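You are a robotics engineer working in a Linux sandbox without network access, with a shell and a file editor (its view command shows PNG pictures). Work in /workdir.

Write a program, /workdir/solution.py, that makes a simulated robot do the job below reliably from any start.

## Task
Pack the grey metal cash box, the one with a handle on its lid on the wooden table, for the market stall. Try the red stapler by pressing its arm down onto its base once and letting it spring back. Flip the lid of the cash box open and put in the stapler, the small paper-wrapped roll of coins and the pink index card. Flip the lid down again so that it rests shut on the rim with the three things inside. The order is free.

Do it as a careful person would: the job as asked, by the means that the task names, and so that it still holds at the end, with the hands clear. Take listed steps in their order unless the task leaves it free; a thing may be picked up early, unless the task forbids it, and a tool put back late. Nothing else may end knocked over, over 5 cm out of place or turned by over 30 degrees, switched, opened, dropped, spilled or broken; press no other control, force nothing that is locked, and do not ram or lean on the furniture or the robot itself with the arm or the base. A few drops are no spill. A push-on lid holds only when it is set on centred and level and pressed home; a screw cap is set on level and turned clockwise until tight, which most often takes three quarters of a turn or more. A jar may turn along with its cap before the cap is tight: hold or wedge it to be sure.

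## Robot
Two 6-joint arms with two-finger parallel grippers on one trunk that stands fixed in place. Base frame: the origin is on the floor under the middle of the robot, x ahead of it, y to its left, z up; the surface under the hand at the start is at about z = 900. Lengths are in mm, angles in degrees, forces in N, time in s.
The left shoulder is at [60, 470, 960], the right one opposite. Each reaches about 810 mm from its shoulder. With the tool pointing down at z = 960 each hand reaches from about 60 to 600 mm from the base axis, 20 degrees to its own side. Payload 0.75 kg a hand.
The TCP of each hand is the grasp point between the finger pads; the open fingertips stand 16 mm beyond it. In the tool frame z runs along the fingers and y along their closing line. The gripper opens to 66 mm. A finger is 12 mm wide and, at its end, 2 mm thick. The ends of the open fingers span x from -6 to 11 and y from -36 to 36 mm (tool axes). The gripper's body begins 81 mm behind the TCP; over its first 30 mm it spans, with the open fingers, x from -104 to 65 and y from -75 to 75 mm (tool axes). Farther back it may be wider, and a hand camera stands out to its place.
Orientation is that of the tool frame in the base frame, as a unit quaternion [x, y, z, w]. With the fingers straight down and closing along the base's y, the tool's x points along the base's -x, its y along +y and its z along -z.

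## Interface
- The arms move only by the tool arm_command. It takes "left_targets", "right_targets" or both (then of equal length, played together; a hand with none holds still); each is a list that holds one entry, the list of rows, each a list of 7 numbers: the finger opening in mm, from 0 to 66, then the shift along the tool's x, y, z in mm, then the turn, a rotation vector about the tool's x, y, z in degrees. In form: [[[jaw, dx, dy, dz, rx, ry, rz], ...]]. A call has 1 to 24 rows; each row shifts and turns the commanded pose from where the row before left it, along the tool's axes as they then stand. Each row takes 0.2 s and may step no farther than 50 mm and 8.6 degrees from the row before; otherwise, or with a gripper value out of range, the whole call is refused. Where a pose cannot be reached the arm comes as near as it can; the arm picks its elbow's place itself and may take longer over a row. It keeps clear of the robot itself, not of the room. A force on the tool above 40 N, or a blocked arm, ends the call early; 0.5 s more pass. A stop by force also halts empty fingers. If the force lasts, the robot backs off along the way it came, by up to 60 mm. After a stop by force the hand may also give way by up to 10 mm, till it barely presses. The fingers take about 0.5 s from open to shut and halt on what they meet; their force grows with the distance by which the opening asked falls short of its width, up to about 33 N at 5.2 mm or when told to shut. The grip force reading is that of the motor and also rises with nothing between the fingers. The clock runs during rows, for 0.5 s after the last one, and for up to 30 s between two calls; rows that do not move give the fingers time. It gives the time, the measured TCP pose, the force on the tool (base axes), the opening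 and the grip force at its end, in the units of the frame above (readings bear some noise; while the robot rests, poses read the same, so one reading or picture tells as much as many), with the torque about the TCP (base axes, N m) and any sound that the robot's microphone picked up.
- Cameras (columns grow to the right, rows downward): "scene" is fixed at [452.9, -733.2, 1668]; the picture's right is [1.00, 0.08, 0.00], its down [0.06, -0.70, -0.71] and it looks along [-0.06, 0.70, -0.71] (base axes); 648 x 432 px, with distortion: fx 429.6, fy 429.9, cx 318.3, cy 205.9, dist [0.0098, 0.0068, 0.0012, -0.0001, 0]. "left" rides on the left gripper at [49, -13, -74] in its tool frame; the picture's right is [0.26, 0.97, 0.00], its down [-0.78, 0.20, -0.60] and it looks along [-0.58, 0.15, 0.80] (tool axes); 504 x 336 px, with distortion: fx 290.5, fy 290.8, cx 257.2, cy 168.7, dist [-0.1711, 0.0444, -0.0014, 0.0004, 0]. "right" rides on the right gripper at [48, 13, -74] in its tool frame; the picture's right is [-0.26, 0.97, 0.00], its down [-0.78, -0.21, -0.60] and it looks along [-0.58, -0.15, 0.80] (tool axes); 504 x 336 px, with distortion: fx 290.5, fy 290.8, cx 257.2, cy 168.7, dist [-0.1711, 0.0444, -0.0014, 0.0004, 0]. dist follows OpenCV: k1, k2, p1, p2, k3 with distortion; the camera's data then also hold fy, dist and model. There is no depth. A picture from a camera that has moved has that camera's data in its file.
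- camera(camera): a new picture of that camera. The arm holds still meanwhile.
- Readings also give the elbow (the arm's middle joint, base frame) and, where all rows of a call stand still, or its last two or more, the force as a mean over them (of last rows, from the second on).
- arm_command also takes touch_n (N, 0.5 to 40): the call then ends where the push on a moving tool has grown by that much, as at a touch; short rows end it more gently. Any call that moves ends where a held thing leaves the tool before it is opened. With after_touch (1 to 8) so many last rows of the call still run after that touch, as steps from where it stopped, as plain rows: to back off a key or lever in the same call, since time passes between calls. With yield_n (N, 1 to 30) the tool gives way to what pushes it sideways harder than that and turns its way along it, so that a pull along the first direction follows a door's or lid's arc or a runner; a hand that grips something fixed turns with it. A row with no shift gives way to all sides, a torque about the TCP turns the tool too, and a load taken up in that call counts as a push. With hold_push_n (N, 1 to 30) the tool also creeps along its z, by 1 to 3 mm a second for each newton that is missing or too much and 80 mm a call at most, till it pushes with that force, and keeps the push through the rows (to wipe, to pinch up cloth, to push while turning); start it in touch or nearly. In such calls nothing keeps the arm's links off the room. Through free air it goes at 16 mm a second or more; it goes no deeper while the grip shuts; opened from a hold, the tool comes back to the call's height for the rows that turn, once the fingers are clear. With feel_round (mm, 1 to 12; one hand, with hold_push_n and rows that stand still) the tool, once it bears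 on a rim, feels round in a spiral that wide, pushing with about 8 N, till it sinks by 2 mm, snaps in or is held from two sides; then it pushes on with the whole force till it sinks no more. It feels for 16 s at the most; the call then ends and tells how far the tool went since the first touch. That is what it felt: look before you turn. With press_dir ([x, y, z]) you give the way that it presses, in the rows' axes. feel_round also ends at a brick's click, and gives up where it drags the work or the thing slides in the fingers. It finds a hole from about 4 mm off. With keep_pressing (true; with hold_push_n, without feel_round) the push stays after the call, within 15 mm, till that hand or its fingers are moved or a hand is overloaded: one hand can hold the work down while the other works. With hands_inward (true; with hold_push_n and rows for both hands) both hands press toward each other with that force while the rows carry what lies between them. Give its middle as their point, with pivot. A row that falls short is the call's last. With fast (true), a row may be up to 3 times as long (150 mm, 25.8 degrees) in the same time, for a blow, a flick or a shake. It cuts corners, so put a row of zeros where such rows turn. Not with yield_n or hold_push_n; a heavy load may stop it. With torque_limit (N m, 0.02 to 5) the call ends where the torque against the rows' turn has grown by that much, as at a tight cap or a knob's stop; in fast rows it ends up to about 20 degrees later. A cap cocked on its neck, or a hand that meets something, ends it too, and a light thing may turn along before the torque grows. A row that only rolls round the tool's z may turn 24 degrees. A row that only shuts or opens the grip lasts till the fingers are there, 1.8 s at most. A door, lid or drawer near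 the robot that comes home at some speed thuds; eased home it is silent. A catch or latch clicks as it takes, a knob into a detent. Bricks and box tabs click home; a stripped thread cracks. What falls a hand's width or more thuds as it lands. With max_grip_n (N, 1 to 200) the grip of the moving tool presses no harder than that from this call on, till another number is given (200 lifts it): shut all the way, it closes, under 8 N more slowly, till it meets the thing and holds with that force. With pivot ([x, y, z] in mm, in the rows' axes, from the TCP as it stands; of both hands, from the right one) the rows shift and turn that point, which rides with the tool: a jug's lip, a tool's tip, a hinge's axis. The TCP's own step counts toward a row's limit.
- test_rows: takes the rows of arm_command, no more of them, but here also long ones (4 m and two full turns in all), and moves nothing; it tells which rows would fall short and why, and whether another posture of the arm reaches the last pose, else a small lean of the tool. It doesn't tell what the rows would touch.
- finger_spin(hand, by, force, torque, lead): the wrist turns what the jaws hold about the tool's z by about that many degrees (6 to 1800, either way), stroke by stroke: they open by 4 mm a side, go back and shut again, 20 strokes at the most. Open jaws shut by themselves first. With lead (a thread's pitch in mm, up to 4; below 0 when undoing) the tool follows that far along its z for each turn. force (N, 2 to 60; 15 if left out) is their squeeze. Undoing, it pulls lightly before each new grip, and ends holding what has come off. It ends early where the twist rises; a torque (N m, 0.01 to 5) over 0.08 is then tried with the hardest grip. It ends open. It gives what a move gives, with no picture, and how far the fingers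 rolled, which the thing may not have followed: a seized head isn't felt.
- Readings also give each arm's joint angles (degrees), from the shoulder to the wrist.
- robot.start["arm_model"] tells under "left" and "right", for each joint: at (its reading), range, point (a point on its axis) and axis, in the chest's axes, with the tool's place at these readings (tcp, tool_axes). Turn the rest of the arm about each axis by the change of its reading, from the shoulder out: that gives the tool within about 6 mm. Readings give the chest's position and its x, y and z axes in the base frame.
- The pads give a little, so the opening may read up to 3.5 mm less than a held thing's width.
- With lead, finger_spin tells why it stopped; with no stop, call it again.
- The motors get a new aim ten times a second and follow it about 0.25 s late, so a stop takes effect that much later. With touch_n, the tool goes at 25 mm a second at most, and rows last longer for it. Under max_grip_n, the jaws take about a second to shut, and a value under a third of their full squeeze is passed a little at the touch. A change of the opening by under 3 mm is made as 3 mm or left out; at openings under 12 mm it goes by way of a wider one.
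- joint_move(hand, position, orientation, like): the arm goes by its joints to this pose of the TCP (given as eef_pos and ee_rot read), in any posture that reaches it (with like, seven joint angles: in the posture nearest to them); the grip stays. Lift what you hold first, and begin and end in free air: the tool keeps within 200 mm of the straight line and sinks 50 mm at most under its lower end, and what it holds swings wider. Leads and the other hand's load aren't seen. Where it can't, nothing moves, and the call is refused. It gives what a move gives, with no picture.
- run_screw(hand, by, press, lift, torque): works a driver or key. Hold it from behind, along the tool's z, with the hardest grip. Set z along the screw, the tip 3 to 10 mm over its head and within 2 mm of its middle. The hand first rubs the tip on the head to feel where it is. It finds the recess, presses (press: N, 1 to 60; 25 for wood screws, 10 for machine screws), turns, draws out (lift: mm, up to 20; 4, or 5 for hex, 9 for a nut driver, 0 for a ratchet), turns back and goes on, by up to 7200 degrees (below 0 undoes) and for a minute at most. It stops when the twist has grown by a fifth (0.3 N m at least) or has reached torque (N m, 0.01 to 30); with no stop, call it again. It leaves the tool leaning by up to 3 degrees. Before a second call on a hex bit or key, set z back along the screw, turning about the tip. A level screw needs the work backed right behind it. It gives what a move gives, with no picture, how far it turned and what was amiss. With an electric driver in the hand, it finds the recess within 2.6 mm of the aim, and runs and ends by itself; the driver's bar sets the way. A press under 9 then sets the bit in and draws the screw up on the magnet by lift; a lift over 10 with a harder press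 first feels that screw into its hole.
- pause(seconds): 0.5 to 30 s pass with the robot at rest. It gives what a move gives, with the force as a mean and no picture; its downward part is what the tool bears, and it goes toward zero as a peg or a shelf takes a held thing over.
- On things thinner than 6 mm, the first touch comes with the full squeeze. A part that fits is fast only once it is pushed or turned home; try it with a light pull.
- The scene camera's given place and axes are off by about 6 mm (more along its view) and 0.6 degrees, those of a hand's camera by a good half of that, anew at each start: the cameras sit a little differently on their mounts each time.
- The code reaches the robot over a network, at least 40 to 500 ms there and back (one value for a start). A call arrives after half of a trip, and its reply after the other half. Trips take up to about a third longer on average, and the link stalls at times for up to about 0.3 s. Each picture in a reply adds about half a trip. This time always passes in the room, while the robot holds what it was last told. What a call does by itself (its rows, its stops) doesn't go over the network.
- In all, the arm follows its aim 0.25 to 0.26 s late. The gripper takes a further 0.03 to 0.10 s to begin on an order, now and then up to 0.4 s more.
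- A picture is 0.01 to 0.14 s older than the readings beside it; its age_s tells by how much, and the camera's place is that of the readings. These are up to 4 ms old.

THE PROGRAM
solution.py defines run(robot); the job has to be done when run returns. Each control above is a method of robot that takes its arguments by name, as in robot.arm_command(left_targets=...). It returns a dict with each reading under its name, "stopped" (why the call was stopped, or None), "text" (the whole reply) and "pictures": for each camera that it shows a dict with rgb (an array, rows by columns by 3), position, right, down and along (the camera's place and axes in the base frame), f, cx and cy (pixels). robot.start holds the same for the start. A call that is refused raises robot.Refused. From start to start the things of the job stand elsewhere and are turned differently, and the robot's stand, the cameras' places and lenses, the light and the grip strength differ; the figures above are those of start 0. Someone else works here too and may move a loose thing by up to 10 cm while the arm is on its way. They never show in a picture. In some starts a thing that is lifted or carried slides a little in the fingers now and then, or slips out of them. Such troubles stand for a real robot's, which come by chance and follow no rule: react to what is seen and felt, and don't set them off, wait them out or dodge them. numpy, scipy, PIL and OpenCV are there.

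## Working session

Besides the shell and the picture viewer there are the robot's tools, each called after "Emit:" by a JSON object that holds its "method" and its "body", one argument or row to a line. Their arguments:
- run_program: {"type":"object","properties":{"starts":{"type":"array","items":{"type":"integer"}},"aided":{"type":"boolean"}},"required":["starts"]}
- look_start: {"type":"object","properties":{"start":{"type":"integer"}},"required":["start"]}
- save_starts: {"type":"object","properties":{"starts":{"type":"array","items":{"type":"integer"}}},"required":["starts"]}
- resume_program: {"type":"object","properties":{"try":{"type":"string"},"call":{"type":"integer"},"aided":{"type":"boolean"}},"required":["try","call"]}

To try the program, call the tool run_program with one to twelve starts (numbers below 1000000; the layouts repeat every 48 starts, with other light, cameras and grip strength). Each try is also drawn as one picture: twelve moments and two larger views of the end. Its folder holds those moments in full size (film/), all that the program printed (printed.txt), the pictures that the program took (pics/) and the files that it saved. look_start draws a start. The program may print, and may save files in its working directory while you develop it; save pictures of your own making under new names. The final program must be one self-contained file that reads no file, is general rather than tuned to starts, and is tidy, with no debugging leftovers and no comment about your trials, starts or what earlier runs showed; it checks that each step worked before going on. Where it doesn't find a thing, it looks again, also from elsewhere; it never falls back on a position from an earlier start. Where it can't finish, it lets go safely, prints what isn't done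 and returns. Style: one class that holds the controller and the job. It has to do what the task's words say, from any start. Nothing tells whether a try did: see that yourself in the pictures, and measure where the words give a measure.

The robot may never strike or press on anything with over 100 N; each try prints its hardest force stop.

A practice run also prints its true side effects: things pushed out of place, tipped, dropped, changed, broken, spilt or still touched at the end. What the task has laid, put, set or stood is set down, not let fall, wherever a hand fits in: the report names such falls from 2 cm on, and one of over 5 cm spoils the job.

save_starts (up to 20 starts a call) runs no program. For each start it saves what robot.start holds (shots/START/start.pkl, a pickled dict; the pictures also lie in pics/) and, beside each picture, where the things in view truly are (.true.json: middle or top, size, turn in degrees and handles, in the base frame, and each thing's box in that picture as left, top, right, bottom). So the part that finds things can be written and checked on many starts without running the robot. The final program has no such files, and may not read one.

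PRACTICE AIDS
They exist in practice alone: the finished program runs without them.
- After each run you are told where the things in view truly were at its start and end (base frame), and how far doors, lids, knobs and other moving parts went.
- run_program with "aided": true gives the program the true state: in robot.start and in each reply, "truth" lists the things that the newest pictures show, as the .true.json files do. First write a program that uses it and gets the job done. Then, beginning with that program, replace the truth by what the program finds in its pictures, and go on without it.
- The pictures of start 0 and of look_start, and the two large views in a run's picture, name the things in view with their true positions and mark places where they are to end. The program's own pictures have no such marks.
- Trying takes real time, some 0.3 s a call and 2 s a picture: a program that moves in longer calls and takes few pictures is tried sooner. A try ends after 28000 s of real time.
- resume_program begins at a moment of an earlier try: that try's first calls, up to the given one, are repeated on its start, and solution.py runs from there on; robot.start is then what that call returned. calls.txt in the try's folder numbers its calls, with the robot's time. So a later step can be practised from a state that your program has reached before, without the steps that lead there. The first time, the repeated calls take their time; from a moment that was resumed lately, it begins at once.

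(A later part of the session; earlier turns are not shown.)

```bash
cd /workdir; cat parts/a_base.py parts/b_class.py parts/c_shapes.py
```

```text
"""Pack the cash box: try the stapler, open the lid, put the three things in and shut it.

Lengths are in mm and angles in degrees. Poses are 4 x 4 matrices, and the geometry
helpers take whole stacks of them, so that many candidate motions are rated at once.
"""
from collections import Counter
from contextlib import contextmanager
from functools import partial
from itertools import islice
from types import SimpleNamespace

import cv2
import numpy as np
from scipy.ndimage import maximum_filter
from scipy.spatial.transform import Rotation

X, Y, Z = 0, 1, 2
TABLE, BOARD = 900.0, 19.0

# The arm, as six joints: waist, shoulder, elbow, forearm roll, wrist pitch, tool roll.
UPPER_ARM, FOREARM, HAND, CRANK = 305.9, 300.0, 199.7, 11.31
JOINT_LOW = np.array([-110.0, -65, 47, -166, 16, -162])
JOINT_HIGH = np.array([110.0, 63, 162, 166, 118, 162])
JOINT_EASE = np.array([14, 14, 21, 14, 14, 14])
JOINT_RESERVE = np.array([10, 5, 10, 6, 6, 8])
JOINT_ENDS = np.array([[-174, -103, 15, -174, 1, -174], [174, 69.3, 177, 174, 125.3, 174]])
DEAD_BAND = np.array([0.12, 0.15, 0.2, 0.35, 0.35, 0.6])
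FRICTION = np.array([0.15, 0.1, 0.1, 0.2, 0.25, 0.2])
LOAD_FRICTION = np.array([0, 0.1, 0.07, 0, 0, 0])
SAG = np.array([0, 0.14, 0.1, 0, 0, 0])
TIP = 16.0
OPEN = 66.0
FINGER = np.array([(x, y, z) for xs, y, z in (((-2.2, 7.8), 0, 16), ((-2.2, 7.8), 1.7, 16),
                                              ((-10.3, 12.1), 2.1, -8), ((-11, 12.8), 11.6, -8)) for x in xs])

# The things. The box's y points to its front, the stapler's x to its nose.
BOX, STAPLER, COINS, CARD, STAMP, PRESS = "cash box", "stapler", "coin roll", "index card", "stamp", "badge press"
PACKED = (CARD, COINS, STAPLER)
BOX_FLOOR = 4.0
HINGE_Y, HINGE_Z, LID_OPEN = -86.0, 54.0, 105.0
LID_BLOCKS = [((0, 0, 78), (120, 79, 4)), ((0, 82, 65), (124, 2, 11)), ((0, -82, 65), (124, 2, 11)),
              ((123, 0, 65), (2, 83, 11)), ((-123, 0, 65), (2, 83, 11)), ((0, 0, 85), (47, 5, 5))]
LID_TOP = 81.5

# The motions: jaw openings, widths of what is held, and the bounds of the values that are planned.
LIFT, BACK_OFF, AMPLE, CARD_INSIDE, CIRCLE, RECOIL = 70.0, 55.0, 15.0, 15.0, 17.0, 22.0
MOST_TRIES = 10
GRIPS = {STAPLER: SimpleNamespace(taking=56, leaving=44, widths=(27, 40), bounds=[(-10, 10), (-42, 42), (0, 0), (0, 1)]),
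         COINS: SimpleNamespace(taking=37, leaving=33, widths=(19, 29), bounds=[(-10, 10), (-38, 38), (-24, 24), (0, 1)]),
         CARD: SimpleNamespace(taking=56, leaving=13, widths=(0.25, 5))}
PINCH = [(6, 40), (-65, 65), (-70, 70), (12, 24), (0, 1), (0, 45)]
LAYING = [(-50, 50), (-32, 32), (-200, 200), (26, 45)]
FLICK = [(-42, 42), (15, 22), (-55, 55), (5, 35), (0, 1)]
PULL = [(-90, 90), (-50, 50), (31, 38), (-50, 50), (-12, 30), (0, 1)]
FLICK_MARKS = [(0, 211, 6), (0, 186, -32), (0, 167, -32), (0, 163, 125), (0, 150, 41),
               (35, 158, -3), (55, 158, -3), (75, 158, -3), (96, 158, -3)]
PULL_ANGLES = np.array([LID_OPEN, LID_OPEN, 88, 70])
LOWERING_MARKS = [(68, 160, 3), (50, 159, -1), (30, 160, -3), (15, 162, -3), (5.5, 164, -3), (4.5, 204, -3), (3, 225, 16)]


def turn(axis, degrees):
    """Rotation about a coordinate axis."""
    angle = np.radians(degrees)
    i, j = (axis + 1) % 3, (axis + 2) % 3
    pose = np.zeros(np.shape(angle) + (4, 4))
    pose[..., 3, 3] = pose[..., axis, axis] = 1
    pose[..., i, i] = pose[..., j, j] = np.cos(angle)
    pose[..., j, i] = np.sin(angle)
    pose[..., i, j] = -np.sin(angle)
    return pose


def shift(x=0.0, y=0.0, z=0.0):
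    """Translation."""
    pose = np.zeros(np.broadcast(x, y, z).shape + (4, 4)) + np.eye(4)
    pose[..., X, 3], pose[..., Y, 3], pose[..., Z, 3] = x, y, z
    return pose


def motion(step):
    """Pose of a step given as a translation followed by a rotation vector."""
    step = np.asarray(step, float)
    pose = shift(step[..., 0], step[..., 1], step[..., 2])
    pose[..., :3, :3] = Rotation.from_rotvec(np.radians(step[..., 3:])).as_matrix()
    return pose


def step_between(first, second):
    """The step, in the axes of the first pose, that leads to the second."""
    change = inverse(first) @ second
    return np.r_[change[:3, 3], np.degrees(Rotation.from_matrix(change[:3, :3]).as_rotvec())]


def inverse(pose):
    result = np.zeros_like(pose)
    result[..., :3, :3] = np.swapaxes(pose[..., :3, :3], -1, -2)
    result[..., :3, 3:] = -result[..., :3, :3] @ pose[..., :3, 3:]
    result[..., 3, 3] = 1
    return result


def apply(pose, points):
    return points @ np.swapaxes(pose[..., :3, :3], -1, -2) + pose[..., None, :3, 3]


def aimed(azimuth, tilt, roll):
    """Tool orientation: tilted from straight down toward an azimuth, then rolled."""
    return turn(Z, azimuth) @ turn(Y, 180 - tilt) @ turn(Z, roll)


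def lying(x, y, yaw, height=0.0):
    """Pose of a thing that lies on the table."""
    return shift(x, y, TABLE + height) @ turn(Z, yaw)


def place_in(pose):
    """The x, y and yaw of a pose."""
    return np.array([pose[X, 3], pose[Y, 3], bearing(pose[Y, X], pose[X, X])])


def downward(pitch, roll, flip):
    """Tool orientation near straight down, closing along y, and turned end for end where flip is over a half."""
    return turn(X, roll) @ turn(Y, 180 + pitch) @ turn(Z, 180 * np.round(flip))


def sidelong(azimuth, dip, flip):
    """Tool orientation that dips below the level, with one finger over the other."""
    return aimed(azimuth, 90 - dip, 180 * np.round(flip) - 90)


def tips(back=0.0, aside=0.0):
    """The TCP as seen from between the fingertips, drawn back and moved along the closing line."""
    return shift(-2.8, aside, -TIP - back)


def stacked(*poses):
    return np.stack(np.broadcast_arrays(*poses), -3)


def columns(*values):
    """Trial values, made ready to be combined with the marks of a motion."""
    return [np.asarray(value)[..., None] for value in values]


def hinged(angle):
    """Turns points of the box's frame along with its lid."""
    return shift(0, HINGE_Y, HINGE_Z) @ turn(X, angle) @ shift(0, -HINGE_Y, -HINGE_Z)


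def wrapped(degrees, period=360):
    return (degrees + period / 2) % period - period / 2


def bearing(y, x):
    return np.degrees(np.arctan2(y, x))


def rounded_outline(half_x, half_y, z, radius=8.0):
    """Corner points of a level rectangle with rounded corners."""
    angles = np.radians(np.arange(4)[:, None] * 90 + [0, 45, 90])
    x = np.array([[1], [-1], [-1], [1]]) * (half_x - radius) + radius * np.cos(angles)
    y = np.array([[1], [1], [-1], [-1]]) * (half_y - radius) + radius * np.sin(angles)
    return np.stack([x.ravel(), y.ravel(), np.full(12, float(z))], -1)


def border_probes(half_x, half_y, z, gap, spacing):
    """Probes (x, y, z, weight) just inside and just outside a level rectangle."""
    probes = []
    for sign in (1, -1):
        for offset, weight in ((-gap, 1), (gap, -1)):
            for x in np.linspace(gap - half_x, half_x - gap, int(2 * half_x / spacing) + 2)[1:-1]:
                probes.append((x, sign * (half_y + offset), z, weight))
            for y in np.linspace(gap - half_y, half_y - gap, int(2 * half_y / spacing) + 2)[1:-1]:
                probes.append((sign * (half_x + offset), y, z, weight))
    return probes


def line_probes(half_x, half_y, z):
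    """Probes (x, y, z, weight) on a level rectangle: 1 where it runs along x, -1 where along y."""
    xs, ys = (np.linspace(-half, half, int(half / 6) + 2)[1:-1] for half in (half_x, half_y))
    return [probe for sign in (1, -1)
            for probe in [(x, sign * half_y, z, 1) for x in xs] + [(sign * half_x, y, z, -1) for y in ys]]


class Setback(Exception):
    """A step did not work out; the reason is its message."""


class CashBoxPacker:
    """Controls the two arms, one at a time, and does the job with them."""

    def __init__(self, robot):
        self.robot = robot
        self.random = np.random.default_rng(0)
        self.things = self.build_things()
        self.arms = {name: SimpleNamespace(name=name, shoulder=np.array([60.0, y, 960.0]), jaw=OPEN, load=None,
                                           heading=np.ones(6), bias=np.zeros((2, 6)))
                     for name, y in (("left", 470), ("right", -470))}
        self.wood = {}
        self.heard = ""
        self.pressed = False
        self.packed = {}
        self.lid = 0.0
        self.latched = True
        self.stroke = 119
        self.box_home = np.zeros(3)
        self.swept = []
        self.edge = None
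        self.left_end, self.right_end = 170.0, -440.0
        self.tray_side = -1200.0
        self.start_estimate()
        self.note(robot.start)
        for arm in self.arms.values():
            arm.home = arm.read
            arm.sight = self.make_view(arm.name, robot.start["pictures"][arm.name])

    # ---------------------------------------------------------------- shapes

    @staticmethod
    def build_things():
        """What the things look like. One shows where it matches by sure; it has moved only if it does so by plain."""
        body = np.vstack([rounded_outline(119.2, 78.2, 0.5), rounded_outline(125, 84, 52.5)])
        lid = np.vstack([rounded_outline(125 - inset, 84 - inset, z)
                         for inset, z in ((0, 53), (2, 74), (7, 77), (18, 81.5))])
        stations = ((-70, 15.8, 27.6, 39.5), (-40, 17.2, 33.3, 47.2), (0, 17.5, 36.3, 54.5),
                    (40, 17.6, 44.9, 57.1), (66, 14.7, 45.9, 55.4))
        cap = np.array([(x, side * y, z) for x, w, low, top in stations for side in (1, -1)
                        for y, z in ((w, low), (w, top - 6), (w - 3, top - 2), (w - 9, top))])
        cap_probes = [(x, y, z, weight) for x, z in ((-55, 38), (-30, 44), (0, 48), (25, 51), (50, 51))
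                      for y, weight in ((-7, 1), (7, 1), (-31, -1), (31, -1))]
        cap_probes += [(-62, 0, 38, 2), (-84, 0, 38, -2), (59, 0, 51, 2), (80, 0, 51, -2)]
        around = np.radians(np.arange(0, 360, 30))
        roll = np.array([(x, 12.5 * np.sin(a), 12.5 + 12.5 * np.cos(a)) for x in (-35, 35) for a in around])
        band_probes = [(side * x, y, z, weight) for side in (1, -1)
                       for y, z in ((-9.5, 20.5), (-5, 24), (0, 24), (5, 24), (9.5, 20.5))
                       for x, weight in ((28.5, 1), (19, -0.5), (38, -0.3))]
        band_probes += [(x, y, 20.5, -0.5) for x in (-28.5, 28.5) for y in (-22, 22)]
        stamp = np.vstack([rounded_outline(31, 16, 1), rounded_outline(16, 16, 78)])
        stamp_probes = [(x, 0, 18, 1) for x in (-24, -15, 15, 24)] + [(0, 0, 35, 1), (0, 0, 50, 1)]
        stamp_probes += [(8 * np.sin(a), 8 * np.cos(a), 62, 1) for a in around[::2]]
        stamp_probes += [(48 * np.sin(a), 34 * np.cos(a), z, -0.5) for a in around for z in (8, 62)]
        press_probes = [(x, y, 18, 1) for x in (-52, -42) for y in (-44, -22, 0, 22, 44)]
        press_probes += [(x, y, 18, 1) for x in (-25, 0) for y in (-44, 44)]
        press_probes += [(-76, y, 18, -1) for y in (-40, 0, 40)] + [(x, y, 18, -1) for x in (-50, -25) for y in (-68, 68)]

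        upright = [(side * x, y, z, weight) for side in (1, -1) for y, z in ((-102, 90), (-114, 135), (-126, 180))
                   for x, weight in ((117, 1), (135, -1))]

        walls = [((0, y, 27), (124, 5, 26)) for y in (-79, 79)]
        walls += [((x, 0, 27), (5, 83, 26)) for x in (-120, 120)]
        stapler_balls = [(x, 0, z, 19) for x, top in ((-57, 22), (-20, 33), (20, 38), (57, 38)) for z in (19, top)]
        card_balls = [(x, y, 1, 1) for x in np.linspace(-63, 63, 5) for y in (-37, 0, 37)]
        box_balls = [(x, y, 30, 16) for x, y, _, inside in border_probes(125, 84, 0, 8, 22) if inside > 0]
        roll_balls = [(x, 0, 12.5, 12.5) for x in (-24, 0, 24)]

        def thing(balls=(), period=180, blur=3.0, zone=((440, -30), (180, 560)), **looks):
            return SimpleNamespace(balls=np.array(balls), period=period, blur=blur, zone=zone, found=False, **looks)

        return {
            CARD: thing(colour="pink", sure=0.4, plain=0.45, parts=[rounded_outline(63.5, 38, 1, 0.1)],
                        probes=border_probes(63.5, 38, 1, 4, 14),
                        blocks=[((0, 0, 0.5), (63.5, 38, 0.5))], balls=card_balls),
            STAPLER: thing(colour="red", sure=0.45, plain=0.8, parts=[cap], probes=cap_probes, period=360, blur=5.0,
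                           blocks=[((0, 0, 28.5), (75, 19, 28.5))], balls=stapler_balls),
            BOX: thing(colour="cool", sure=0.3, plain=0.33, parts=[body, lid], zone=((540, -100), (220, 290)),
                       blocks=walls, balls=box_balls + [(x, y, 30, 16) for x in (-117, 117) for y in (-76, 76)],
                       probes={0: border_probes(121, 80, 12, 6, 22) + border_probes(122, 81, 74, 5, 22),
                               LID_OPEN: border_probes(121, 80, 12, 6, 22) + border_probes(125, 84, 52, 5, 22) + upright},
                       lines={0: line_probes(125, 84, 53) + line_probes(122, 81, 75) + line_probes(48, 3, 85),
                              LID_OPEN: line_probes(124, 83, 53) + [(x, -129, 218, 1) for x in range(-108, 109, 24)]}),
            COINS: thing(colour="orange", sure=0.35, plain=0.6, parts=[roll], probes=band_probes, blur=1.0,
                         blocks=[((0, 0, 12.5), (35, 13, 12.5))], balls=roll_balls),
            STAMP: thing(colour="brown", sure=0.3, parts=[stamp], probes=stamp_probes, zone=((400, -380), (120, 300)),
                         blocks=[((0, 0, 43), (36, 36, 42))]),
            PRESS: thing(colour="red", sure=0.25, parts=[rounded_outline(60, 55, 18)], probes=press_probes, period=1,
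                         zone=((755, -300), (90, 300)), blocks=[((60, 0, 15), (125, 60, 15)), ((90, 0, 250), (120, 50, 250))]),
        }

    @staticmethod
    def hand_balls(jaw):
        """Balls (x, y, z, radius) in the tool's frame that fill the gripper and the wrist."""
        balls = []
        for z, half_width, thickness in ((14.5, 5.5, 3), (8, 7, 5), (0, 9, 8), (-10, 12, 12), (-22, 16, 17),
                                         (-36, 22, 23), (-52, 28, 28), (-68, 22, 26)):
            radius = thickness / 2
            middle = np.interp(z, [-12, 16], [0, 2.8])
            balls += [(middle + x * (half_width - radius), y * (jaw / 2 + radius), z, radius)
                      for x in (-1, 1) for y in (-1, 1)]
        balls += [(x, y, -91, 18) for x in (-8, 8) for y in (-62, -37, -12, 12, 37, 62)]
        balls += [(50, -13, -84, 17), (50, 13, -84, 17), (-50, 0, -124, 22), (-84, -13, -118, 25),
                  (-84, 13, -118, 25), (0, 0, -128, 36), (0, 0, -164, 42), (0, 0, -HAND, 48)]
        return np.array(balls)
```

```bash
cd /workdir; cat parts/d_kin.py parts/e_vision.py
```

```text
    # ------------------------------------------------------------ kinematics

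    @staticmethod
    def links(arm, joints):
        """Frames at the shoulder, the elbow, the wrist (before and after its pitch) and the TCP."""
        waist, shoulder, elbow, roll, pitch, spin = np.moveaxis(joints, -1, 0)
        upper = shift(*arm.shoulder) @ turn(Z, waist) @ turn(Y, shoulder + CRANK)
        fore = upper @ shift(z=UPPER_ARM) @ turn(Y, elbow - CRANK)
        wrist = fore @ shift(z=FOREARM) @ turn(Z, roll)
        hand = wrist @ turn(Y, pitch)
        return upper, fore, wrist, hand, hand @ shift(z=HAND) @ turn(Z, spin)

    def tool_at(self, arm, joints):
        return self.links(arm, joints)[-1]

    @staticmethod
    def joints_for(arm, pose):
        """Joint angles for a tool pose. Out of reach, the elbow's angle sinks below its range."""
        wrist = pose[..., :3, 3] - HAND * pose[..., :3, Z] - arm.shoulder
        waist = bearing(wrist[..., Y], wrist[..., X])
        distance = np.linalg.norm(wrist, axis=-1)
        cosine = (distance ** 2 - UPPER_ARM ** 2 - FOREARM ** 2) / (2 * UPPER_ARM * FOREARM)
        bend = np.arccos(np.clip(cosine, -1, 1))
        rise = (bearing(np.hypot(wrist[..., X], wrist[..., Y]), wrist[..., Z])
                - bearing(FOREARM * np.sin(bend), UPPER_ARM + FOREARM * np.cos(bend)))
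        bend = np.degrees(bend)
        rest = turn(Y, -rise - bend) @ turn(Z, -waist) @ pose
        beyond = np.maximum(distance - UPPER_ARM - FOREARM, 0)
        return np.stack([waist, rise - CRANK, bend + CRANK - beyond / 2, bearing(rest[..., Y, Z], rest[..., X, Z]),
                         np.degrees(np.arccos(np.clip(rest[..., Z, Z], -1, 1))),
                         bearing(rest[..., Z, Y], -rest[..., Z, X])], -1)

    def weight_torques(self, arm, joints):
        """Rough torque (N m) of the arm's own weight about each joint."""
        upper, fore, wrist, hand, _ = self.links(arm, joints)
        masses = np.array([0.8, 0.8, 0.25, 0.8])
        centres = np.array([(frame @ shift(z=z))[:3, 3]
                            for frame, z in ((upper, UPPER_ARM / 2), (fore, FOREARM / 2), (wrist, 0), (hand, 85))])
        torques = np.zeros(6)
        for joint, (frame, axis) in enumerate(((upper, Y), (fore, Y), (wrist, Z), (wrist, Y))):
            moment = masses[joint:] @ np.cross(centres[joint:] - frame[:3, 3], [0, 0, -9.81e-3])
            torques[joint + 1] = moment @ frame[:3, axis]
        return torques

    def joint_errors(self, arm, torques, state):
        """How far the joints truly stand from their readings: an offset and a sag under weight."""
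        return state[..., self.slots[arm.name, "offset"]] + state[..., self.slots[arm.name, "sag"]] * torques

    def arm_balls(self, arm, joints, balls):
        """Centres and radii of the hand's balls and of some along the forearm."""
        _, fore, _, _, tool = self.links(arm, joints)
        along = np.array([(0, 0, z) for z in np.linspace(0, FOREARM, 7)[:-1]])
        centres = np.concatenate([apply(tool, balls[:, :3]), apply(fore, along)], -2)
        return centres, np.r_[balls[:, 3], np.full(len(along), 48.0)]

    # ---------------------------------------------------------------- seeing
    # One Gaussian estimate holds the places of the things together with the errors of the
    # joints and of the cameras' mounts. Every picture refines it by the things' outlines.

    def start_estimate(self):
        spreads = {("scene", "mount"): [5, 5, 10, 0.6, 0.6, 0.6]}
        for hand in ("left", "right"):
            spreads[hand, "offset"] = [0.8, 1, 0.8, 2.5, 1.3, 2.5]
            spreads[hand, "sag"] = [1e-3, 0.04, 0.15, 0.4, 0.4, 1e-3]
            spreads[hand, "mount"] = [2.3, 2.3, 5, 0.35, 0.35, 0.35]
        spreads.update({name: [1, 1, 1] for name in self.things})
        ends = np.cumsum([len(spread) for spread in spreads.values()])
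        self.slots = {key: np.arange(end - len(spread), end) for (key, spread), end in zip(spreads.items(), ends)}
        self.state = np.zeros(ends[-1])
        self.covariance = np.diag(np.concatenate(list(spreads.values())) ** 2.0)

    def place_of(self, name):
        return self.state[self.slots[name]].copy()

    def pose_of(self, name, state=None):
        return lying(*np.moveaxis((self.state if state is None else state)[..., self.slots[name]], -1, 0))

    def forget(self, key, values, spread):
        """Start a part of the estimate afresh."""
        slots = self.slots[key]
        self.state[slots] = values
        self.covariance[slots, :] = self.covariance[:, slots] = 0
        self.covariance[slots, slots] = np.square(spread)

    def believe(self, name, place, spread=8.0):
        self.forget(name, place, [spread, spread, spread / 2])
        self.things[name].found = True

    def camera_pose(self, view, state=None):
        state = self.state if state is None else state
        pose = view.mount @ motion(state[..., self.slots[view.name, "mount"]])
        return self.carrier_pose(view, state) @ pose

    def carrier_pose(self, view, state):
        if view.name == "scene":
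            return np.eye(4)
        arm = self.arms[view.name]
        return self.tool_at(arm, view.joints + self.joint_errors(arm, view.torques, state))

    @staticmethod
    def pixels(view, points):
        """Where points, given in the camera's frame, show in the picture."""
        depth = np.maximum(points[..., Z], 1)
        x, y = points[..., X] / depth, points[..., Y] / depth
        k1, k2, p1, p2, _ = view.distortion
        square = np.minimum(x * x + y * y, 2.5)
        gain = 1 + square * (k1 + square * k2)
        bent = np.stack([x * gain + 2 * p1 * x * y + p2 * (square + 2 * x * x),
                         y * gain + 2 * p2 * x * y + p1 * (square + 2 * y * y)], -1)
        return np.clip(bent * view.focal + view.centre, -3000, 3000)

    @staticmethod
    def sample(image, pixels, outside=0.0):
        pixels = pixels.astype(np.float32)
        return cv2.remap(image, pixels[..., 0], pixels[..., 1], cv2.INTER_LINEAR, borderValue=outside)

    def level_pixels(self, view, xs, ys, z):
        """Pixels of a level grid, rows along x and columns along y."""
        grid = np.stack(np.broadcast_arrays(xs[:, None], ys[None, :], z), -1)
        return self.pixels(view, apply(inverse(self.camera_pose(view)), grid))

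    def make_view(self, name, picture):
        """A picture with its camera's model, the parts hidden by the arms, and its colour maps."""
        pose = shift(*picture["position"])
        axes = np.column_stack([picture["right"], picture["down"], picture["along"]])
        pose[:3, :3] = Rotation.from_matrix(axes).as_matrix()
        view = SimpleNamespace(name=name, mount=pose, distortion=np.array(picture["dist"], float),
                               focal=np.array([picture["f"], picture["fy"]]),
                               centre=np.array([picture["cx"], picture["cy"]]),
                               rgb=np.asarray(picture["rgb"], np.float32))
        if name != "scene":
            arm = self.arms[name]
            view.joints, view.jaw = arm.read, arm.width
            view.torques = self.weight_torques(arm, arm.read)
            view.mount = inverse(self.tool_at(arm, arm.read)) @ pose
        view.arms = [(arm, self.true_joints(arm), arm.width, self.load_balls(arm, 24)) for arm in self.arms.values()]
        view.hidden = self.hidden_by_arms(view)
        view.maps = self.colour_maps(view)
        return view

    def hidden_by_arms(self, view):
        height, width = view.rgb.shape[:2]
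        grid = np.stack(np.meshgrid(np.arange(1.5, width, 4), np.arange(1.5, height, 4)), -1)
        rays = cv2.undistortPoints(((grid - view.centre) / view.focal).reshape(-1, 1, 2), np.eye(3), view.distortion)
        rays = np.c_[rays[:, 0], np.ones(len(rays))]
        rays /= np.linalg.norm(rays, axis=1, keepdims=True)
        hidden = np.zeros(len(rays), bool)
        for arm, joints, jaw, load in view.arms:
            if arm.name == view.name:
                joints = view.joints + self.joint_errors(arm, view.torques, self.state)
            balls = np.vstack([self.hand_balls(jaw), load])
            centres, radii = self.arm_balls(arm, joints, balls)
            centres = apply(inverse(self.camera_pose(view)), centres)
            distances = np.linalg.norm(centres, axis=1)
            radii = radii + (2 if arm.name == view.name else 10)
            apart = distances > radii + 12
            hidden |= (rays @ centres[apart].T > np.sqrt(distances[apart] ** 2 - radii[apart] ** 2)).any(1)
        return cv2.resize(hidden.reshape(grid.shape[:2]).astype(np.float32), (width, height))

    def colour_maps(self, view):
        """How much each pixel is of each colour, from 0 to 1, judged against the table's wood."""
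        logs = np.log(cv2.GaussianBlur(view.rgb, (0, 0), 0.7) + 6)
        features = np.dstack([logs[..., 0] - logs[..., 1], logs[..., 1] - logs[..., 2], logs[..., 1]])
        pixels = self.level_pixels(view, np.arange(300, 620, 8.0), np.arange(-450, 400, 8.0), TABLE)
        red, yellow, light = self.sample(features, pixels)[self.sample(view.hidden, pixels, 1) < 0.1].T
        wood = (red + yellow > 0.18) & (red + yellow < 0.65) & (abs(red - yellow) < 0.18) & (light > 3.9)
        if wood.sum() > 40:
            self.wood[view.name] = np.median([red[wood], yellow[wood], light[wood]], axis=1)
        table = self.wood.get(view.name, np.array([0.16, 0.2, 5.0]))
        red, yellow, light = np.moveaxis(features - table.astype(np.float32), -1, 0)
        warmth = red + yellow

        def above(values, level, softness):
            return np.clip(0.5 + (values - np.float32(level)) / softness, 0, 1)

        lit = above(light, -1.5, 0.4)
        return {
            "light": light,
            "shades": np.dstack([light, 1.5 * warmth]),
            "line": cv2.morphologyEx(light, cv2.MORPH_BLACKHAT, np.ones((7, 7), np.uint8)) * 3,
            "cool": above(-warmth, 0.12, 0.16),
            "dark": above(-light, 0.85, 0.4),
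            "grey": above(-warmth, 0.12, 0.16) * above(warmth, -0.385, 0.07) * above(yellow - red, -0.25, 0.1) * lit,
            "pink": above(red - yellow, 0.2, 0.16) * above(-yellow, 0.07, 0.08) * above(-red, -0.5, 0.15) * lit,
            "red": above(red, 0.3, 0.25) * above(red - yellow, 0.33, 0.2) * above(yellow, -0.27, 0.1),
            "orange": above(warmth, 0.25, 0.3) * above(yellow, 0.03, 0.1) * lit,
            "brown": above(warmth, 0.17, 0.2) * above(yellow, 0.02, 0.1) * above(-light, 0.05, 0.3) * lit,
        }

    def probe_scores(self, view, xs, ys, yaws, probes, layer):
        """Weighted sums of probes at each place of a grid. layer turns level pixels into values for each yaw."""
        probes, cell = np.array(probes, float), xs[1] - xs[0]
        pad = int(np.hypot(probes[:, X], probes[:, Y]).max() / cell) + 2
        wide_x, wide_y = (axis[0] + cell * np.arange(-pad, len(axis) + pad) for axis in (xs, ys))
        layers = {z: layer(self.level_pixels(view, wide_x, wide_y, TABLE + z)) for z in set(probes[:, Z])}
        scores = np.zeros((len(yaws), len(xs), len(ys)), np.float32)
        for number, yaw in enumerate(yaws):
            cells = np.round(apply(turn(Z, yaw), probes[:, :3]) / cell).astype(int) + pad
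            for (i, j, _), (z, weight) in zip(cells, probes[:, 2:]):
                scores[number] += np.float32(weight) * layers[z][number][i:i + len(xs), j:j + len(ys)]
        return scores / np.maximum(probes[:, 3], 0).sum()

    def match_scores(self, name, view, xs, ys, yaws):
        """How well a thing fits a picture at each place of a grid, by its colour. The box's lines count as well."""
        thing, scores = self.things[name], partial(self.probe_scores, view, xs, ys, yaws)

        def colour(pixels):
            evidence = view.maps[thing.colour] - (0.5 if name == BOX else 0.2)
            return [self.sample(evidence * (1 - view.hidden), pixels)] * len(yaws)

        def lines(pixels):
            cell = xs[1] - xs[0]
            image = cv2.GaussianBlur(self.sample(view.maps["shades"], pixels), (0, 0), 1.5 / cell)
            along_x, along_y = np.gradient(image, cell, axis=(0, 1))
            squares = (along_y - 1j * along_x) ** 2
            clear = cv2.erode(1 - self.sample(view.hidden, pixels, 1), np.ones((3, 3), np.uint8))
            directions = clear * squares.sum(-1) / (abs(squares).sum(-1) + 0.015 ** 2)
            return [(directions * np.exp(-2j * np.radians(yaw))).real for yaw in yaws]

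        if name != BOX:
            return scores(thing.probes, colour)
        return 0.4 * scores(thing.probes[self.lid], colour) + 0.5 * scores(thing.lines[self.lid], lines)

    def match_grid(self, name, view, place, leeway, cell, yaws):
        """Places around a given one, and their scores."""
        xs, ys = (middle + np.arange(-half, half + cell / 2, cell) for middle, half in zip(place, leeway))
        yaws = place[2] + yaws
        places = np.stack(np.meshgrid(yaws, xs, ys, indexing="ij"), -1)[..., [1, 2, 0]]
        on_table = xs[:, None] > (self.edge or 0) + 25 * (name == STAMP)
        return places, self.match_scores(name, view, xs, ys, yaws) * on_table

    def discover(self, name, views, cells=9):
        """Search the table for a thing, in pictures that may be out of line within some cells of the grid."""
        thing, total = self.things[name], 0
        middle, leeway = thing.zone
        yaws = np.arange(-thing.period / 2, thing.period / 2, 4 if name == BOX else 9)
        for view in views:
            places, scores = self.match_grid(name, view, (*middle, self.place_of(name)[2]), leeway, 3.5, yaws)
            for other in self.things:
                if other != name and self.things[other].found:
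                    offsets = apply(inverse(self.pose_of(other)), np.dstack([places[0, ..., :2], 0 * scores[0]]))
                    half = abs(self.things[other].parts[0]).max(0) + 8 if other != BOX or not self.lid else [0, 0]
                    scores[:, (abs(offsets[..., X]) < half[X]) & (abs(offsets[..., Y]) < half[Y])] = 0
            scores = np.clip(scores - thing.sure / 2, 0, None)
            total = total + maximum_filter(scores, (3, cells, cells), mode="wrap") + 0.2 * scores
        thing.found = False
        if total.max() > thing.sure * 0.7:
            self.believe(name, places[np.unravel_index(total.argmax(), total.shape)], 15)

    def varied_states(self):
        return self.state + 1e-3 * np.vstack([np.zeros(len(self.state)), np.eye(len(self.state))])

    def track(self, name, view, caution=np.inf):
        """Match a known thing in a picture, with some caution also elsewhere. Tells whether it shows."""
        thing, states = self.things[name], self.varied_states()
        to_camera = inverse(self.camera_pose(view, states))
        pixels = self.pixels(view, apply(to_camera @ self.pose_of(name, states), np.vstack(thing.parts)))
        slopes = (pixels[1:] - pixels[0]).reshape(len(self.state), -1).T
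        slopes = np.linalg.pinv(slopes[:, self.slots[name]]) @ slopes
        doubt = slopes @ self.covariance @ slopes.T + np.diag([3.0, 3.0, 4.0]) ** 2
        reach = {CARD: 90, COINS: 90, PRESS: 0}.get(name, 48)
        places, scores = self.match_grid(name, view, self.place_of(name), (129, 129), 3, np.linspace(-reach, reach, 31))
        offsets = places - self.place_of(name)
        surprise = ((offsets @ np.linalg.inv(doubt)) * offsets).sum(-1)
        moved = surprise > (16 if caution else 10)
        ratings = scores * (1 - 0.006 * surprise.clip(0, 16)) * (scores > np.where(moved, thing.plain + caution, thing.sure))
        best = np.unravel_index(ratings.argmax(), scores.shape)
        if ratings[best] <= max(scores.max() - 0.3, 0):
            return False
        if moved[best]:
            self.believe(name, places[best], 20)
            return self.track(name, view)
        places, scores = self.match_grid(name, view, places[best], (20, 20), 1, np.arange(-16, 17, 2))
        places, weights = places.reshape(-1, 3), np.exp((scores.ravel() - scores.max()) / 0.02)
        noise = np.cov(places.T, aweights=weights, bias=True) + np.eye(3) * thing.blur ** 2
        gain = self.covariance @ slopes.T @ np.linalg.inv(slopes @ self.covariance @ slopes.T + noise)
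        self.state = self.state + gain @ (np.average(places, 0, weights) - self.place_of(name))
        self.covariance = self.covariance - gain @ slopes @ self.covariance
        return True

    def spots(self, name):
        """Some points that a look at the thing should take in."""
        thing = self.things[name]
        points = np.vstack([thing.parts[0], apply(hinged(self.lid), thing.parts[1])] if name == BOX else thing.parts)
        return apply(self.pose_of(name), points[::len(points) // 12 | 1] * [1.1, 1.1, 1])

    def outline_of(self, view, pose, shape, least_spacing):
        """Points along a convex part's outline, their pixels and their outward normals."""
        x, y, z = apply(pose, shape).mean(0)
        facing = apply(turn(X, bearing(y, np.hypot(x, z))) @ turn(Y, -bearing(x, z)) @ pose, shape)
        if facing[:, Z].min() < 10 or z < 0:
            return None
        hull = cv2.convexHull((1000 * facing[:, :2] / facing[:, 2:]).astype(np.float32), returnPoints=False)
        hull = shape[np.r_[hull[:, 0], hull[0]]]
        lengths = np.r_[0, np.cumsum(np.linalg.norm(np.diff(hull, axis=0), axis=1))]
        spacing = max(np.linalg.norm([x, y, z]) * 5 / view.focal[0], least_spacing)
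        marks = np.arange(0, lengths[-1] - 0.3, spacing)[:, None] + [0, 0.3]
        points = np.stack([np.interp(marks, lengths, column) for column in hull.T], -1)
        return self.with_normals(view, pose, points[:, 0], points[:, 1])

    def with_normals(self, view, pose, points, neighbours):
        pixels = self.pixels(view, apply(pose, points))
        tangents = self.pixels(view, apply(pose, neighbours)) - pixels
        return points, pixels, tangents[:, ::-1] * [1, -1] / (np.linalg.norm(tangents, axis=1, keepdims=True) + 1e-9)

    def finger_samples(self, view):
        """Outlines of the fingertips: per part its owner (none), colour, points, pixels and normals."""
        pose = inverse(self.camera_pose(view)) @ self.carrier_pose(view, self.state)
        outlines = [self.outline_of(view, pose, (FINGER + [0, view.jaw / 2, 0]) * [1, side, 1], 1.5) for side in (1, -1)]
        return [(None, "dark", *(part[outline[0][:, Z] > -4] for part in outline)) for outline in outlines]

    def thing_samples(self, view):
        """The same for the things, as far as nothing else stands before or behind their outlines."""
        to_camera = inverse(self.camera_pose(view))
        cover, outlines = view.hidden.copy(), []
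        for name, thing in self.things.items():
            shapes = [thing.parts[0], apply(hinged(self.lid), thing.parts[1])] if name == BOX else thing.parts
            for shape in shapes if thing.found else []:
                outline = self.outline_of(view, to_camera @ self.pose_of(name), shape, 4)
                if outline is not None:
                    cv2.fillPoly(cover, [np.round(outline[1]).astype(np.int32)], 1.0)
                    if name in (BOX, STAPLER, CARD):
                        outlines.append((name, outline))
        samples = []
        for name, (points, pixels, normals) in outlines:
            clear = self.sample(cover, (pixels + 3 * normals)[None], 1)[0] < 0.1
            clear &= (points[:, Z] > 30) | (name != BOX)
            samples.append((name, self.things[name].colour, points[clear], pixels[clear], normals[clear]))
        if self.things[BOX].found and not self.lid:
            samples.append(self.seam_samples(view, to_camera @ self.pose_of(BOX)))
        return [sample for sample in samples if len(sample[2])]

    def seam_samples(self, view, pose):
        """The same for the dark line between the box and its shut lid, on the walls that face the camera."""
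        along = np.arange(-108, 109, 8.0)
        points = np.array([(x, y, 53) for x in along[abs(along) > 40] for y in (-84, 84)]
                          + [(x, y, 53) for y in along[abs(along) < 70] for x in (-125, 125)])
        outward = np.where(abs(points) == [125, 84, 0], np.sign(points), 0)
        to_eye = inverse(pose)[:3, 3] - points
        facing = (to_eye * outward).sum(1) > 0.3 * np.linalg.norm(to_eye, axis=1)
        points, pixels, normals = self.with_normals(view, pose, points, points + np.cross(outward, [0, 0, 0.3]))
        clear = facing & (self.sample(view.hidden, pixels[None], 1)[0] < 0.1)
        return BOX, "line", points[clear], pixels[clear], normals[clear]

    def find_edges(self, view, owner, colour, pixels, normals, reach):
        """How far along each normal the part's colour ends, and whether it plainly does so."""
        offsets = np.arange(-int(reach.max()) - 4, int(reach.max()) + 5)
        lines = pixels[:, None] + normals[:, None] * offsets[:, None]
        share = self.sample(view.maps[colour], lines)
        blocked = self.sample(view.hidden if owner else np.zeros_like(view.hidden), lines, 1) > 0.1
        windows = np.lib.stride_tricks.sliding_window_view
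        kernel = [0, 0, 0, 1, 1.6, 1, 0, 0, 0] if colour == "line" else [1, 1, 1, 0.6, 0, -0.6, -1, -1, -1]
        drop = windows(share, 9, axis=1) @ np.array(kernel) / 3.6
        drop[windows(blocked, 9, axis=1).any(-1) | (abs(offsets[4:-4]) > reach[:, None])] = 0
        rows = np.arange(len(pixels))
        best = (drop * (1 - 0.3 * (offsets[4:-4] / reach[:, None]) ** 2)).argmax(1)
        if colour == "line":
            near = share[rows[:, None], best[:, None] + np.arange(2, 7)] ** 2 + 1e-6
            return offsets[4:-4][best] + near @ np.arange(-2, 3) / near.sum(1), drop[rows, best] > 0.2
        colours = self.sample(view.rgb, lines)[rows[:, None], best[:, None] + np.arange(1, 8)]
        colours = colours - 0.8 * colours.mean(-1, keepdims=True)
        contrast = colours[:, 0] - colours[:, -1]
        inside = np.einsum("ijk,ik->ij", colours - colours[:, -1:], contrast)
        inside = np.clip(inside / (np.square(contrast).sum(1, keepdims=True) + 1e-6), 0, 1)
        return offsets[4:-4][best] + inside.sum(1) - 3.5, drop[rows, best] > 0.4

    def refine(self, views, samples_of):
        """Fit the estimate to the outlines in pictures."""
        prior, stiffness = self.state.copy(), np.linalg.inv(self.covariance)
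        for shrink in (1, 0.7, 0.45, 0.3, 0.15, 0, 0):
            states, found = self.varied_states(), []
            for view in views:
                to_camera = inverse(self.camera_pose(view, states))
                for owner, colour, points, pixels, normals in samples_of(view):
                    pose = self.pose_of(owner, states) if owner else self.carrier_pose(view, states)
                    seen = apply(to_camera @ pose, points)
                    slopes = ((self.pixels(view, seen[1:]) - pixels) * normals).sum(-1).T / 1e-3
                    spread = np.sqrt(((slopes @ self.covariance) * slopes).sum(1))
                    reach = np.clip(shrink * np.minimum(3 * spread, 40), 3, 5 if colour == "line" else None)
                    miss, plain = self.find_edges(view, owner, colour, pixels, normals, reach)
                    noise = np.hypot(1.2, view.focal[0] / seen[0, :, Z]) * (1.5 if colour == "cool" else 1)
                    found.append(np.c_[miss, reach, noise, slopes][plain])
            if sum(map(len, found)) < 12:
                self.state = prior
                return
            found = np.vstack(found)
            (misses, reaches, noises), slopes, change = found[:, :3].T, found[:, 3:], np.zeros(len(prior))
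            for scale in (1, 0.5, 0.3, 0.2, 0.2):
                left = misses - slopes @ change
                weights = 1 / (noises ** 2 + (reaches / 4) ** 2) / (1 + (left / (scale * reaches + 0.3)) ** 2)
                information = stiffness + slopes.T @ (slopes * weights[:, None])
                pull = slopes.T @ (weights * misses) + stiffness @ (prior - self.state)
                change = np.linalg.solve(information, pull)
            self.state = self.state + change
        self.covariance = np.linalg.inv(information)

    def fit_fingers(self, arm, views):
        """Find how a hand's camera truly sits, from the fingertips: they are dark in every picture."""
        own = [view for view in views if view.name == arm.name] + [arm.sight]
        arm.sight.maps["dark"] = np.min([view.maps["dark"] for view in own], 0)
        self.refine([arm.sight], self.finger_samples)
        for view in own:
            view.hidden = self.hidden_by_arms(view)
```

```bash
cd /workdir; cat parts/f_motion.py parts/g_room.py
```

```text
    # ---------------------------------------------------------------- moving
    # Goals are true joint angles. The commands add the joints' estimated errors, their
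    # friction and sag, and a bias that is learned from where the arm comes to rest.

    def note(self, reply):
        self.heard += str(reply.get("heard", ""))
        for arm in self.arms.values():
            arm.measured = shift(*reply[arm.name + "_eef_pos"])
            arm.measured[:3, :3] = Rotation.from_quat(reply[arm.name + "_ee_rot"]).as_matrix()
            arm.read = self.joints_for(arm, arm.measured)
            arm.width = reply[arm.name + "_grip_width"]

    def true_joints(self, arm):
        return arm.read + self.joint_errors(arm, self.weight_torques(arm, arm.read), self.state)

    def tool(self, arm):
        return self.tool_at(arm, self.true_joints(arm))

    def anchor(self, arm):
        """Make the commanded pose, which all rows start from, a known one."""
        arm.command = arm.measured
        self.note(self.robot.joint_move(hand=arm.name, position=arm.command[:3, 3].tolist(),
                                        orientation=Rotation.from_matrix(arm.command[:3, :3]).as_quat().tolist()))
        arm.goal = self.true_joints(arm)

    def send(self, arm, poses, fast=False):
        """Command tool poses, in rows of an allowed length."""
        rows = []
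        for pose in poses:
            step = step_between(arm.command, pose)
            length = max(np.linalg.norm(step[:3]) / 49.9, np.linalg.norm(step[3:]) / 8.3) / (3 if fast else 1)
            for left in range(int(length) + 1, 0, -1):
                step = step_between(arm.command, pose) / left
                rows.append([float(arm.jaw)] + step.tolist())
                arm.command = arm.command @ motion(step)
        for first in range(0, len(rows), 24):
            reply = self.robot.arm_command(**{arm.name + "_targets": [rows[first:first + 24]]}, fast=fast)
            self.note(reply)
            if reply["stopped"]:
                arm.command, arm.goal = arm.measured, self.true_joints(arm)
                if "measured" not in reply["stopped"]:
                    self.anchor(arm)
                raise Setback(reply["stopped"])
            if "out of reach" in reply["text"]:
                self.anchor(arm)
                raise Setback("the arm fell short")

    def drive(self, arm, path, free=True):
        """Go through joint positions. In touch with something (not free), the misses teach nothing."""
        reference = self.true_joints(arm) if free else arm.goal
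        commands = []
        for joints in path:
            moving = abs(joints - reference) > DEAD_BAND
            arm.heading = np.where(moving, np.sign(joints - reference), arm.heading)
            reference = np.where(moving | ((joints - reference) * arm.heading > 0), joints, reference)
            torques = self.weight_torques(arm, joints)
            lag = (SAG * torques - (FRICTION + LOAD_FRICTION * abs(torques)) * arm.heading
                   + np.where(arm.heading > 0, *arm.bias))
            commands.append(joints - self.joint_errors(arm, torques, self.state) - lag)
        self.send(arm, self.tool_at(arm, np.clip(commands, *JOINT_ENDS)))
        arm.goal = path[-1]
        if free:
            miss = np.clip(self.true_joints(arm) - arm.goal, -0.9, 0.9)
            arm.bias += np.where(miss * arm.heading < 0, 0.8, 0.4) * miss * [arm.heading > 0, arm.heading < 0]

    @staticmethod
    def eased(count):
        """Shares of a move's way, with short last steps."""
        return np.r_[np.arange(1, count), count - 0.5, count - 0.2, count] / count

    def glide(self, arm, poses, pace=20.0, free=True):
        """Go through one or more tool poses on straight lines, by about pace mm a row."""
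        poses, last, way = np.reshape(poses, (-1, 4, 4)), self.tool_at(arm, arm.goal), []
        for number, pose in enumerate(poses, 1):
            step = step_between(last, pose)
            count = int(max(np.linalg.norm(step[:3]) / pace, np.linalg.norm(step[3:]) / 5)) + 1
            shares = self.eased(count) if number == len(poses) else np.arange(1, count + 1) / count
            way.extend(last @ motion(shares[:, None] * step))
            last = pose
        path = self.joints_for(arm, np.array(way))
        if ((path < JOINT_LOW - JOINT_RESERVE) | (path > JOINT_HIGH + JOINT_RESERVE)).any():
            raise Setback("the way is out of reach")
        self.drive(arm, path, free)

    def settle(self, arm):
        """Correct what is left between the goal and where the tool rests."""
        for most in (20, 12, 12):
            miss = np.linalg.norm((self.tool(arm) - self.tool_at(arm, arm.goal))[:3, 3])
            if miss > most:
                raise Setback("the hand has met something")
            if miss > 1.5:
                self.drive(arm, [arm.goal] * 2)

    def sink(self, arm, pose, most, lag=3.5):
        """Lower the tool to a pose and on, in short steps, till something holds it up by a lag. Tells if so."""
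        self.glide(arm, shift(z=14) @ pose, 12)
        self.settle(arm)
        self.glide(arm, shift(z=1) @ pose, 4, False)
        for depth in range(2, most + 1, 3):
            before = (self.tool(arm) - pose)[Z, 3]
            self.glide(arm, shift(z=-depth) @ pose, free=False)
            height = (self.tool(arm) - pose)[Z, 3]
            if height + depth > lag and before - height < 1.5:
                return True
        return False

    def set_jaw(self, arm, opening):
        if opening != arm.jaw:
            arm.jaw = opening
            self.send(arm, [arm.command] * 2)

    def grip(self, arm, name, widths):
        self.set_jaw(arm, 0)
        if not widths[0] <= arm.width <= widths[1]:
            raise Setback(f"the fingers missed the {name}")

    def back_off(self, arm):
        """Draw the tool back along its fingers, or straight up where the arm cannot do that."""
        tool = self.tool(arm)
        if self.attempt(partial(self.glide, arm, tool @ shift(z=-40), free=False)):
            self.glide(arm, shift(z=40) @ tool, free=False)

    def travel(self, arm, target):
        """Go to joint angles through free air, by a detour where the straight way is not clear."""
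        start = self.true_joints(arm)
        jaw = max(arm.jaw, arm.width)
        shares = np.linspace(0, 1, 27)[:, None]

        def gaps(paths, load_radius=10):
            return self.gaps(arm, paths, jaw, self.blocks(self.lid), load=self.load_balls(arm, load_radius))

        def risk(paths):
            """A load may shift or slip, so it likes more room, and the table under it."""
            inside = (self.tool_at(arm, paths) @ arm.grip)[..., X, 3] - self.edge - 30
            return np.square(np.minimum([gaps(paths, 45), inside], 0) / 20).sum(0).mean(-1)

        ends = gaps(np.array([start, target]))
        wanted = np.minimum(ends[0] + 120 * shares[:, 0], ends[1] + 120 * (1 - shares[:, 0])).clip(None, 15) - 3

        def bent(shares, *bulge):
            bulge = np.stack(bulge, -1)[..., None, :]
            return (start + shares * (target - start) + bulge[..., :6] * np.sin(np.pi * shares)
                    + bulge[..., 6:] * np.sin(2 * np.pi * shares))

        def recipe(*bulge):
            paths = bent(shares, *bulge)
            inside = np.minimum(paths - JOINT_LOW, JOINT_HIGH - paths) + JOINT_RESERVE
            dislike = np.square(bulge).sum(0) / 1000 + (risk(paths[:, 2::3]) if arm.load else 0)
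            return [inside / 2, (gaps(paths) - wanted) / 3], dislike

        bulge = np.zeros(12)
        if arm.load or (gaps(bent(shares, *bulge)) < wanted).any():
            plans = (self.optimise(recipe, [(-most, most)] * 6 + [(-most / 2, most / 2)] * 6, 300) for most in (20, 45, 60))
            bulge = self.best(islice((plan for plan in plans if plan.slack >= 0), 1), "there is no clear way").values
        tools = self.tool_at(arm, bent(shares, *bulge))
        steps = np.array([step_between(*pair) for pair in zip(tools, tools[1:])])
        rows = np.maximum(np.linalg.norm(steps[:, :3], axis=1) / 36, np.linalg.norm(steps[:, 3:], axis=1) / 7)
        rows = np.r_[0, np.cumsum(rows + 1e-6)]
        marks = np.interp(self.eased(int(rows[-1]) + 1) * rows[-1], rows, shares[:, 0])
        self.drive(arm, bent(marks[:, None], *bulge))

    def take_turn(self, arm):
        """Park the other arm, so that this one has the table to itself."""
        for other in self.arms.values():
            if other is not arm and abs(other.read - other.home).max() > 8:
                self.travel(other, other.home)

    # -------------------------------------------------------------- planning
    # A recipe turns a batch of trial values into slacks and a dislike. A slack under 0
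    # rules a trial out; from 1 on it is comfortable.

    def blocks(self, lid, without=()):
        """Boxes that the arms keep clear of: name, pose and half sizes."""
        near, far = (self.edge, self.edge) if self.edge else (280, 400)
        fixed = [("table", (near, 1400), (-1200, 1200), (400, TABLE)),
                 ("stand", (-500, 195), (-700, 700), (400, 835)),
                 ("tray", (near + 190, 1400), (self.tray_side, 1200), (400, TABLE + 28)),
                 ("scales", (near + 20, 1400), (-1200, self.right_end), (400, TABLE + 22)),
                 ("binder", (near + 385, 1400), (self.tray_side, 1200), (400, 1800)),
                 ("wall", (near + (500 if self.things[PRESS].found else 385), 1400), (-1200, 1200), (400, 1800)),
                 ("shelves", (near + 150, 1400), (self.left_end, 1200), (400, 2000))]
        fixed += [("arm base", (0, 120), (y - 60, y + 60), (400, 1010)) for y in (470, -470)]
        if not self.edge:
            fixed.append(("unseen", (near, 1400), (-1200, 1200), (400, TABLE + 150)))
        blocks = [(name, shift(*np.mean(spans, 1)), np.ptp(spans, axis=1) / 2) for name, *spans in fixed]
        for name, thing in self.things.items():
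            if thing.found and name not in without:
                pose = self.pose_of(name)
                blocks += [(name, pose @ shift(*middle), half) for middle, half in thing.blocks]
                if name == BOX:
                    blocks.append(("floor", pose, (119, 78, BOX_FLOOR)))
                    blocks += [(other, pose @ inside @ shift(*middle), half)
                               for other, inside in self.packed.items() for middle, half in self.things[other].blocks]
                    pose = pose @ hinged(lid)
                    blocks += [("lid", pose @ shift(*middle), half) for middle, half in LID_BLOCKS]
        return [block for block in blocks if block[0] not in without]

    @contextmanager
    def supposing(self, place):
        """Plan as if the box stood at another place."""
        true_place, self.state[self.slots[BOX]] = self.place_of(BOX), place
        try:
            yield
        finally:
            self.state[self.slots[BOX]] = true_place

    def load_balls(self, arm, least_radius):
        """The balls of what the arm carries, in the tool's frame."""
        if arm.load is None:
            return np.zeros((0, 4))
        balls = self.things[arm.load].balls
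        return np.c_[apply(arm.grip, balls[:, :3]), balls[:, 3].clip(least_radius)]

    @staticmethod
    def distances(points, pose, half):
        """How far points lie outside a box (below 0: inside)."""
        to_box = inverse(pose).astype(np.float32)
        local = to_box[:3, :3] @ points.reshape(-1, 3).T
        local += to_box[:3, 3:]
        np.abs(local, out=local)
        local -= np.float32(half)[:, None]
        inside = np.minimum(local.max(0), 0)
        np.maximum(local, 0, out=local)
        return (inside + np.sqrt(np.einsum("ij,ij->j", local, local))).reshape(points.shape[:-1])

    def gaps(self, arm, joints, jaw, blocks, touch=None, load=np.zeros((0, 4))):
        """The least room around the arm, beyond a margin that grows away from the fingertips.

        touch tells, by a block's name, up to how many mm from their tips the fingers may touch it.
        """
        balls = self.hand_balls(jaw)
        centres, radii = self.arm_balls(arm, joints, np.vstack([balls, load]))
        depths = np.r_[TIP - balls[:, Z], np.full(len(radii) - len(balls), 300)]
        depths[len(balls):len(balls) + len(load)] = 45
        radii = radii + np.interp(depths, [0, 110, 300], [1, 5, 12])
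        self.swept.append((centres, radii))
        trials = np.moveaxis(centres.astype(np.float32), (-2, -3), (0, 1)).reshape(len(radii), joints.shape[-2], -1, 3)
        trials, radii = np.ascontiguousarray(trials), np.float32(radii)[:, None]
        middles = trials.mean(2)
        reaches = np.sqrt(np.square(trials - middles[:, :, None]).sum(-1).max(2)) + radii
        rooms = np.full(trials.shape[:-1], AMPLE, np.float32)
        for name, pose, half in blocks:
            near = self.distances(middles, pose, half) < reaches + AMPLE
            near &= depths[:, None] >= (touch or {}).get(name, 0)
            rooms[near] = np.minimum(rooms[near], self.distances(trials[near], pose, half) - (radii * near)[near, None])
        return rooms.min(0).T.reshape(joints.shape[:-1])

    def slacks(self, arm, poses, jaw, blocks, touch=None):
        """Slacks of a run of tool poses: joint ranges, joint jumps and room."""
        joints = self.joints_for(arm, poses)
        inside = np.minimum(joints - JOINT_LOW, JOINT_HIGH - joints) / JOINT_EASE
        jumps = (70 - abs(np.diff(joints, axis=-2))) / 25
        near = inside.min((-2, -1)) > -1
        room = np.full(len(joints), -2.0)
        if near.any():
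            room[near] = self.gaps(arm, joints[near], jaw, blocks, touch).min(-1) / 10
        return [inside.min(-2), jumps.min((-2, -1), initial=1), room]

    def thing_slack(self, name, poses, blocks, margin=0.0):
        """Slack of the room around a thing that is moved through poses, apart from what it lies on."""
        balls = self.things[name].balls
        centres = apply(poses, balls[:, :3]).astype(np.float32)
        self.swept.append((centres, balls[:, 3] + margin))
        rooms = [(self.distances(centres, pose, half) - balls[:, 3] - margin).min((-2, -1))
                 for block, pose, half in blocks if block not in ("table", "floor", "stand", CARD)]
        return np.min(rooms + [np.full(centres.shape[:-3], 12)], 0) / 12

    def optimise(self, recipe, bounds, count=500):
        """Breed the best values within bounds. The plan also holds the balls that its motions sweep."""
        low, high = np.array(bounds, float).T
        values = self.random.uniform(low, high, (3 * count, len(low)))
        for spread in np.geomspace(0.3, 0.012, 7 + len(low)):
            self.swept = []
            slacks, dislike = recipe(*values.T)
            slacks = np.hstack([np.reshape(slack, (len(values), -1)) for slack in slacks])
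            costs = (np.clip(1 - slacks, 0, 1) ** 2 + 8 * np.maximum(0.25 - slacks, 0) + 3 * (slacks < 0)).sum(1) + dislike
            order = np.argsort(costs)[:count // 20]
            plan = SimpleNamespace(values=values[order[0]], cost=costs[order[0]], slack=slacks[order[0]].min())
            values = np.repeat(values[order], 20, axis=0)
            changed, crossed = self.random.random((2, *values.shape)) < [[[min(3 / len(low), 0.5)]], [[0.15]]]
            changed[::20] = crossed[::20] = False
            values = np.where(crossed, self.random.permutation(values), values)
            values = np.clip(values + changed * self.random.normal(size=values.shape) * spread * (high - low), low, high)
        self.swept = []
        recipe(*plan.values[:, None])
        plan.swept = [np.c_[centres.reshape(-1, 3), np.resize(radii, centres.size // 3)] for centres, radii in self.swept]
        return plan

    def plans(self, recipe, bounds):
        """The best plan of each arm that has one, for a recipe that takes the arm first."""
        plans = []
        for arm in self.arms.values():
            plans.append(self.optimise(partial(recipe, arm), bounds))
            plans[-1].arm = arm
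        return [plan for plan in plans if plan.slack >= 0]

    @staticmethod
    def best(plans, complaint="there is no way"):
        plans = [plan for plan in plans if plan.slack >= 0]
        if not plans:
            raise Setback(complaint)
        return min(plans, key=lambda plan: plan.cost)

    @staticmethod
    def least_cost(plans):
        return min((plan.cost for plan in plans), default=np.inf)
```

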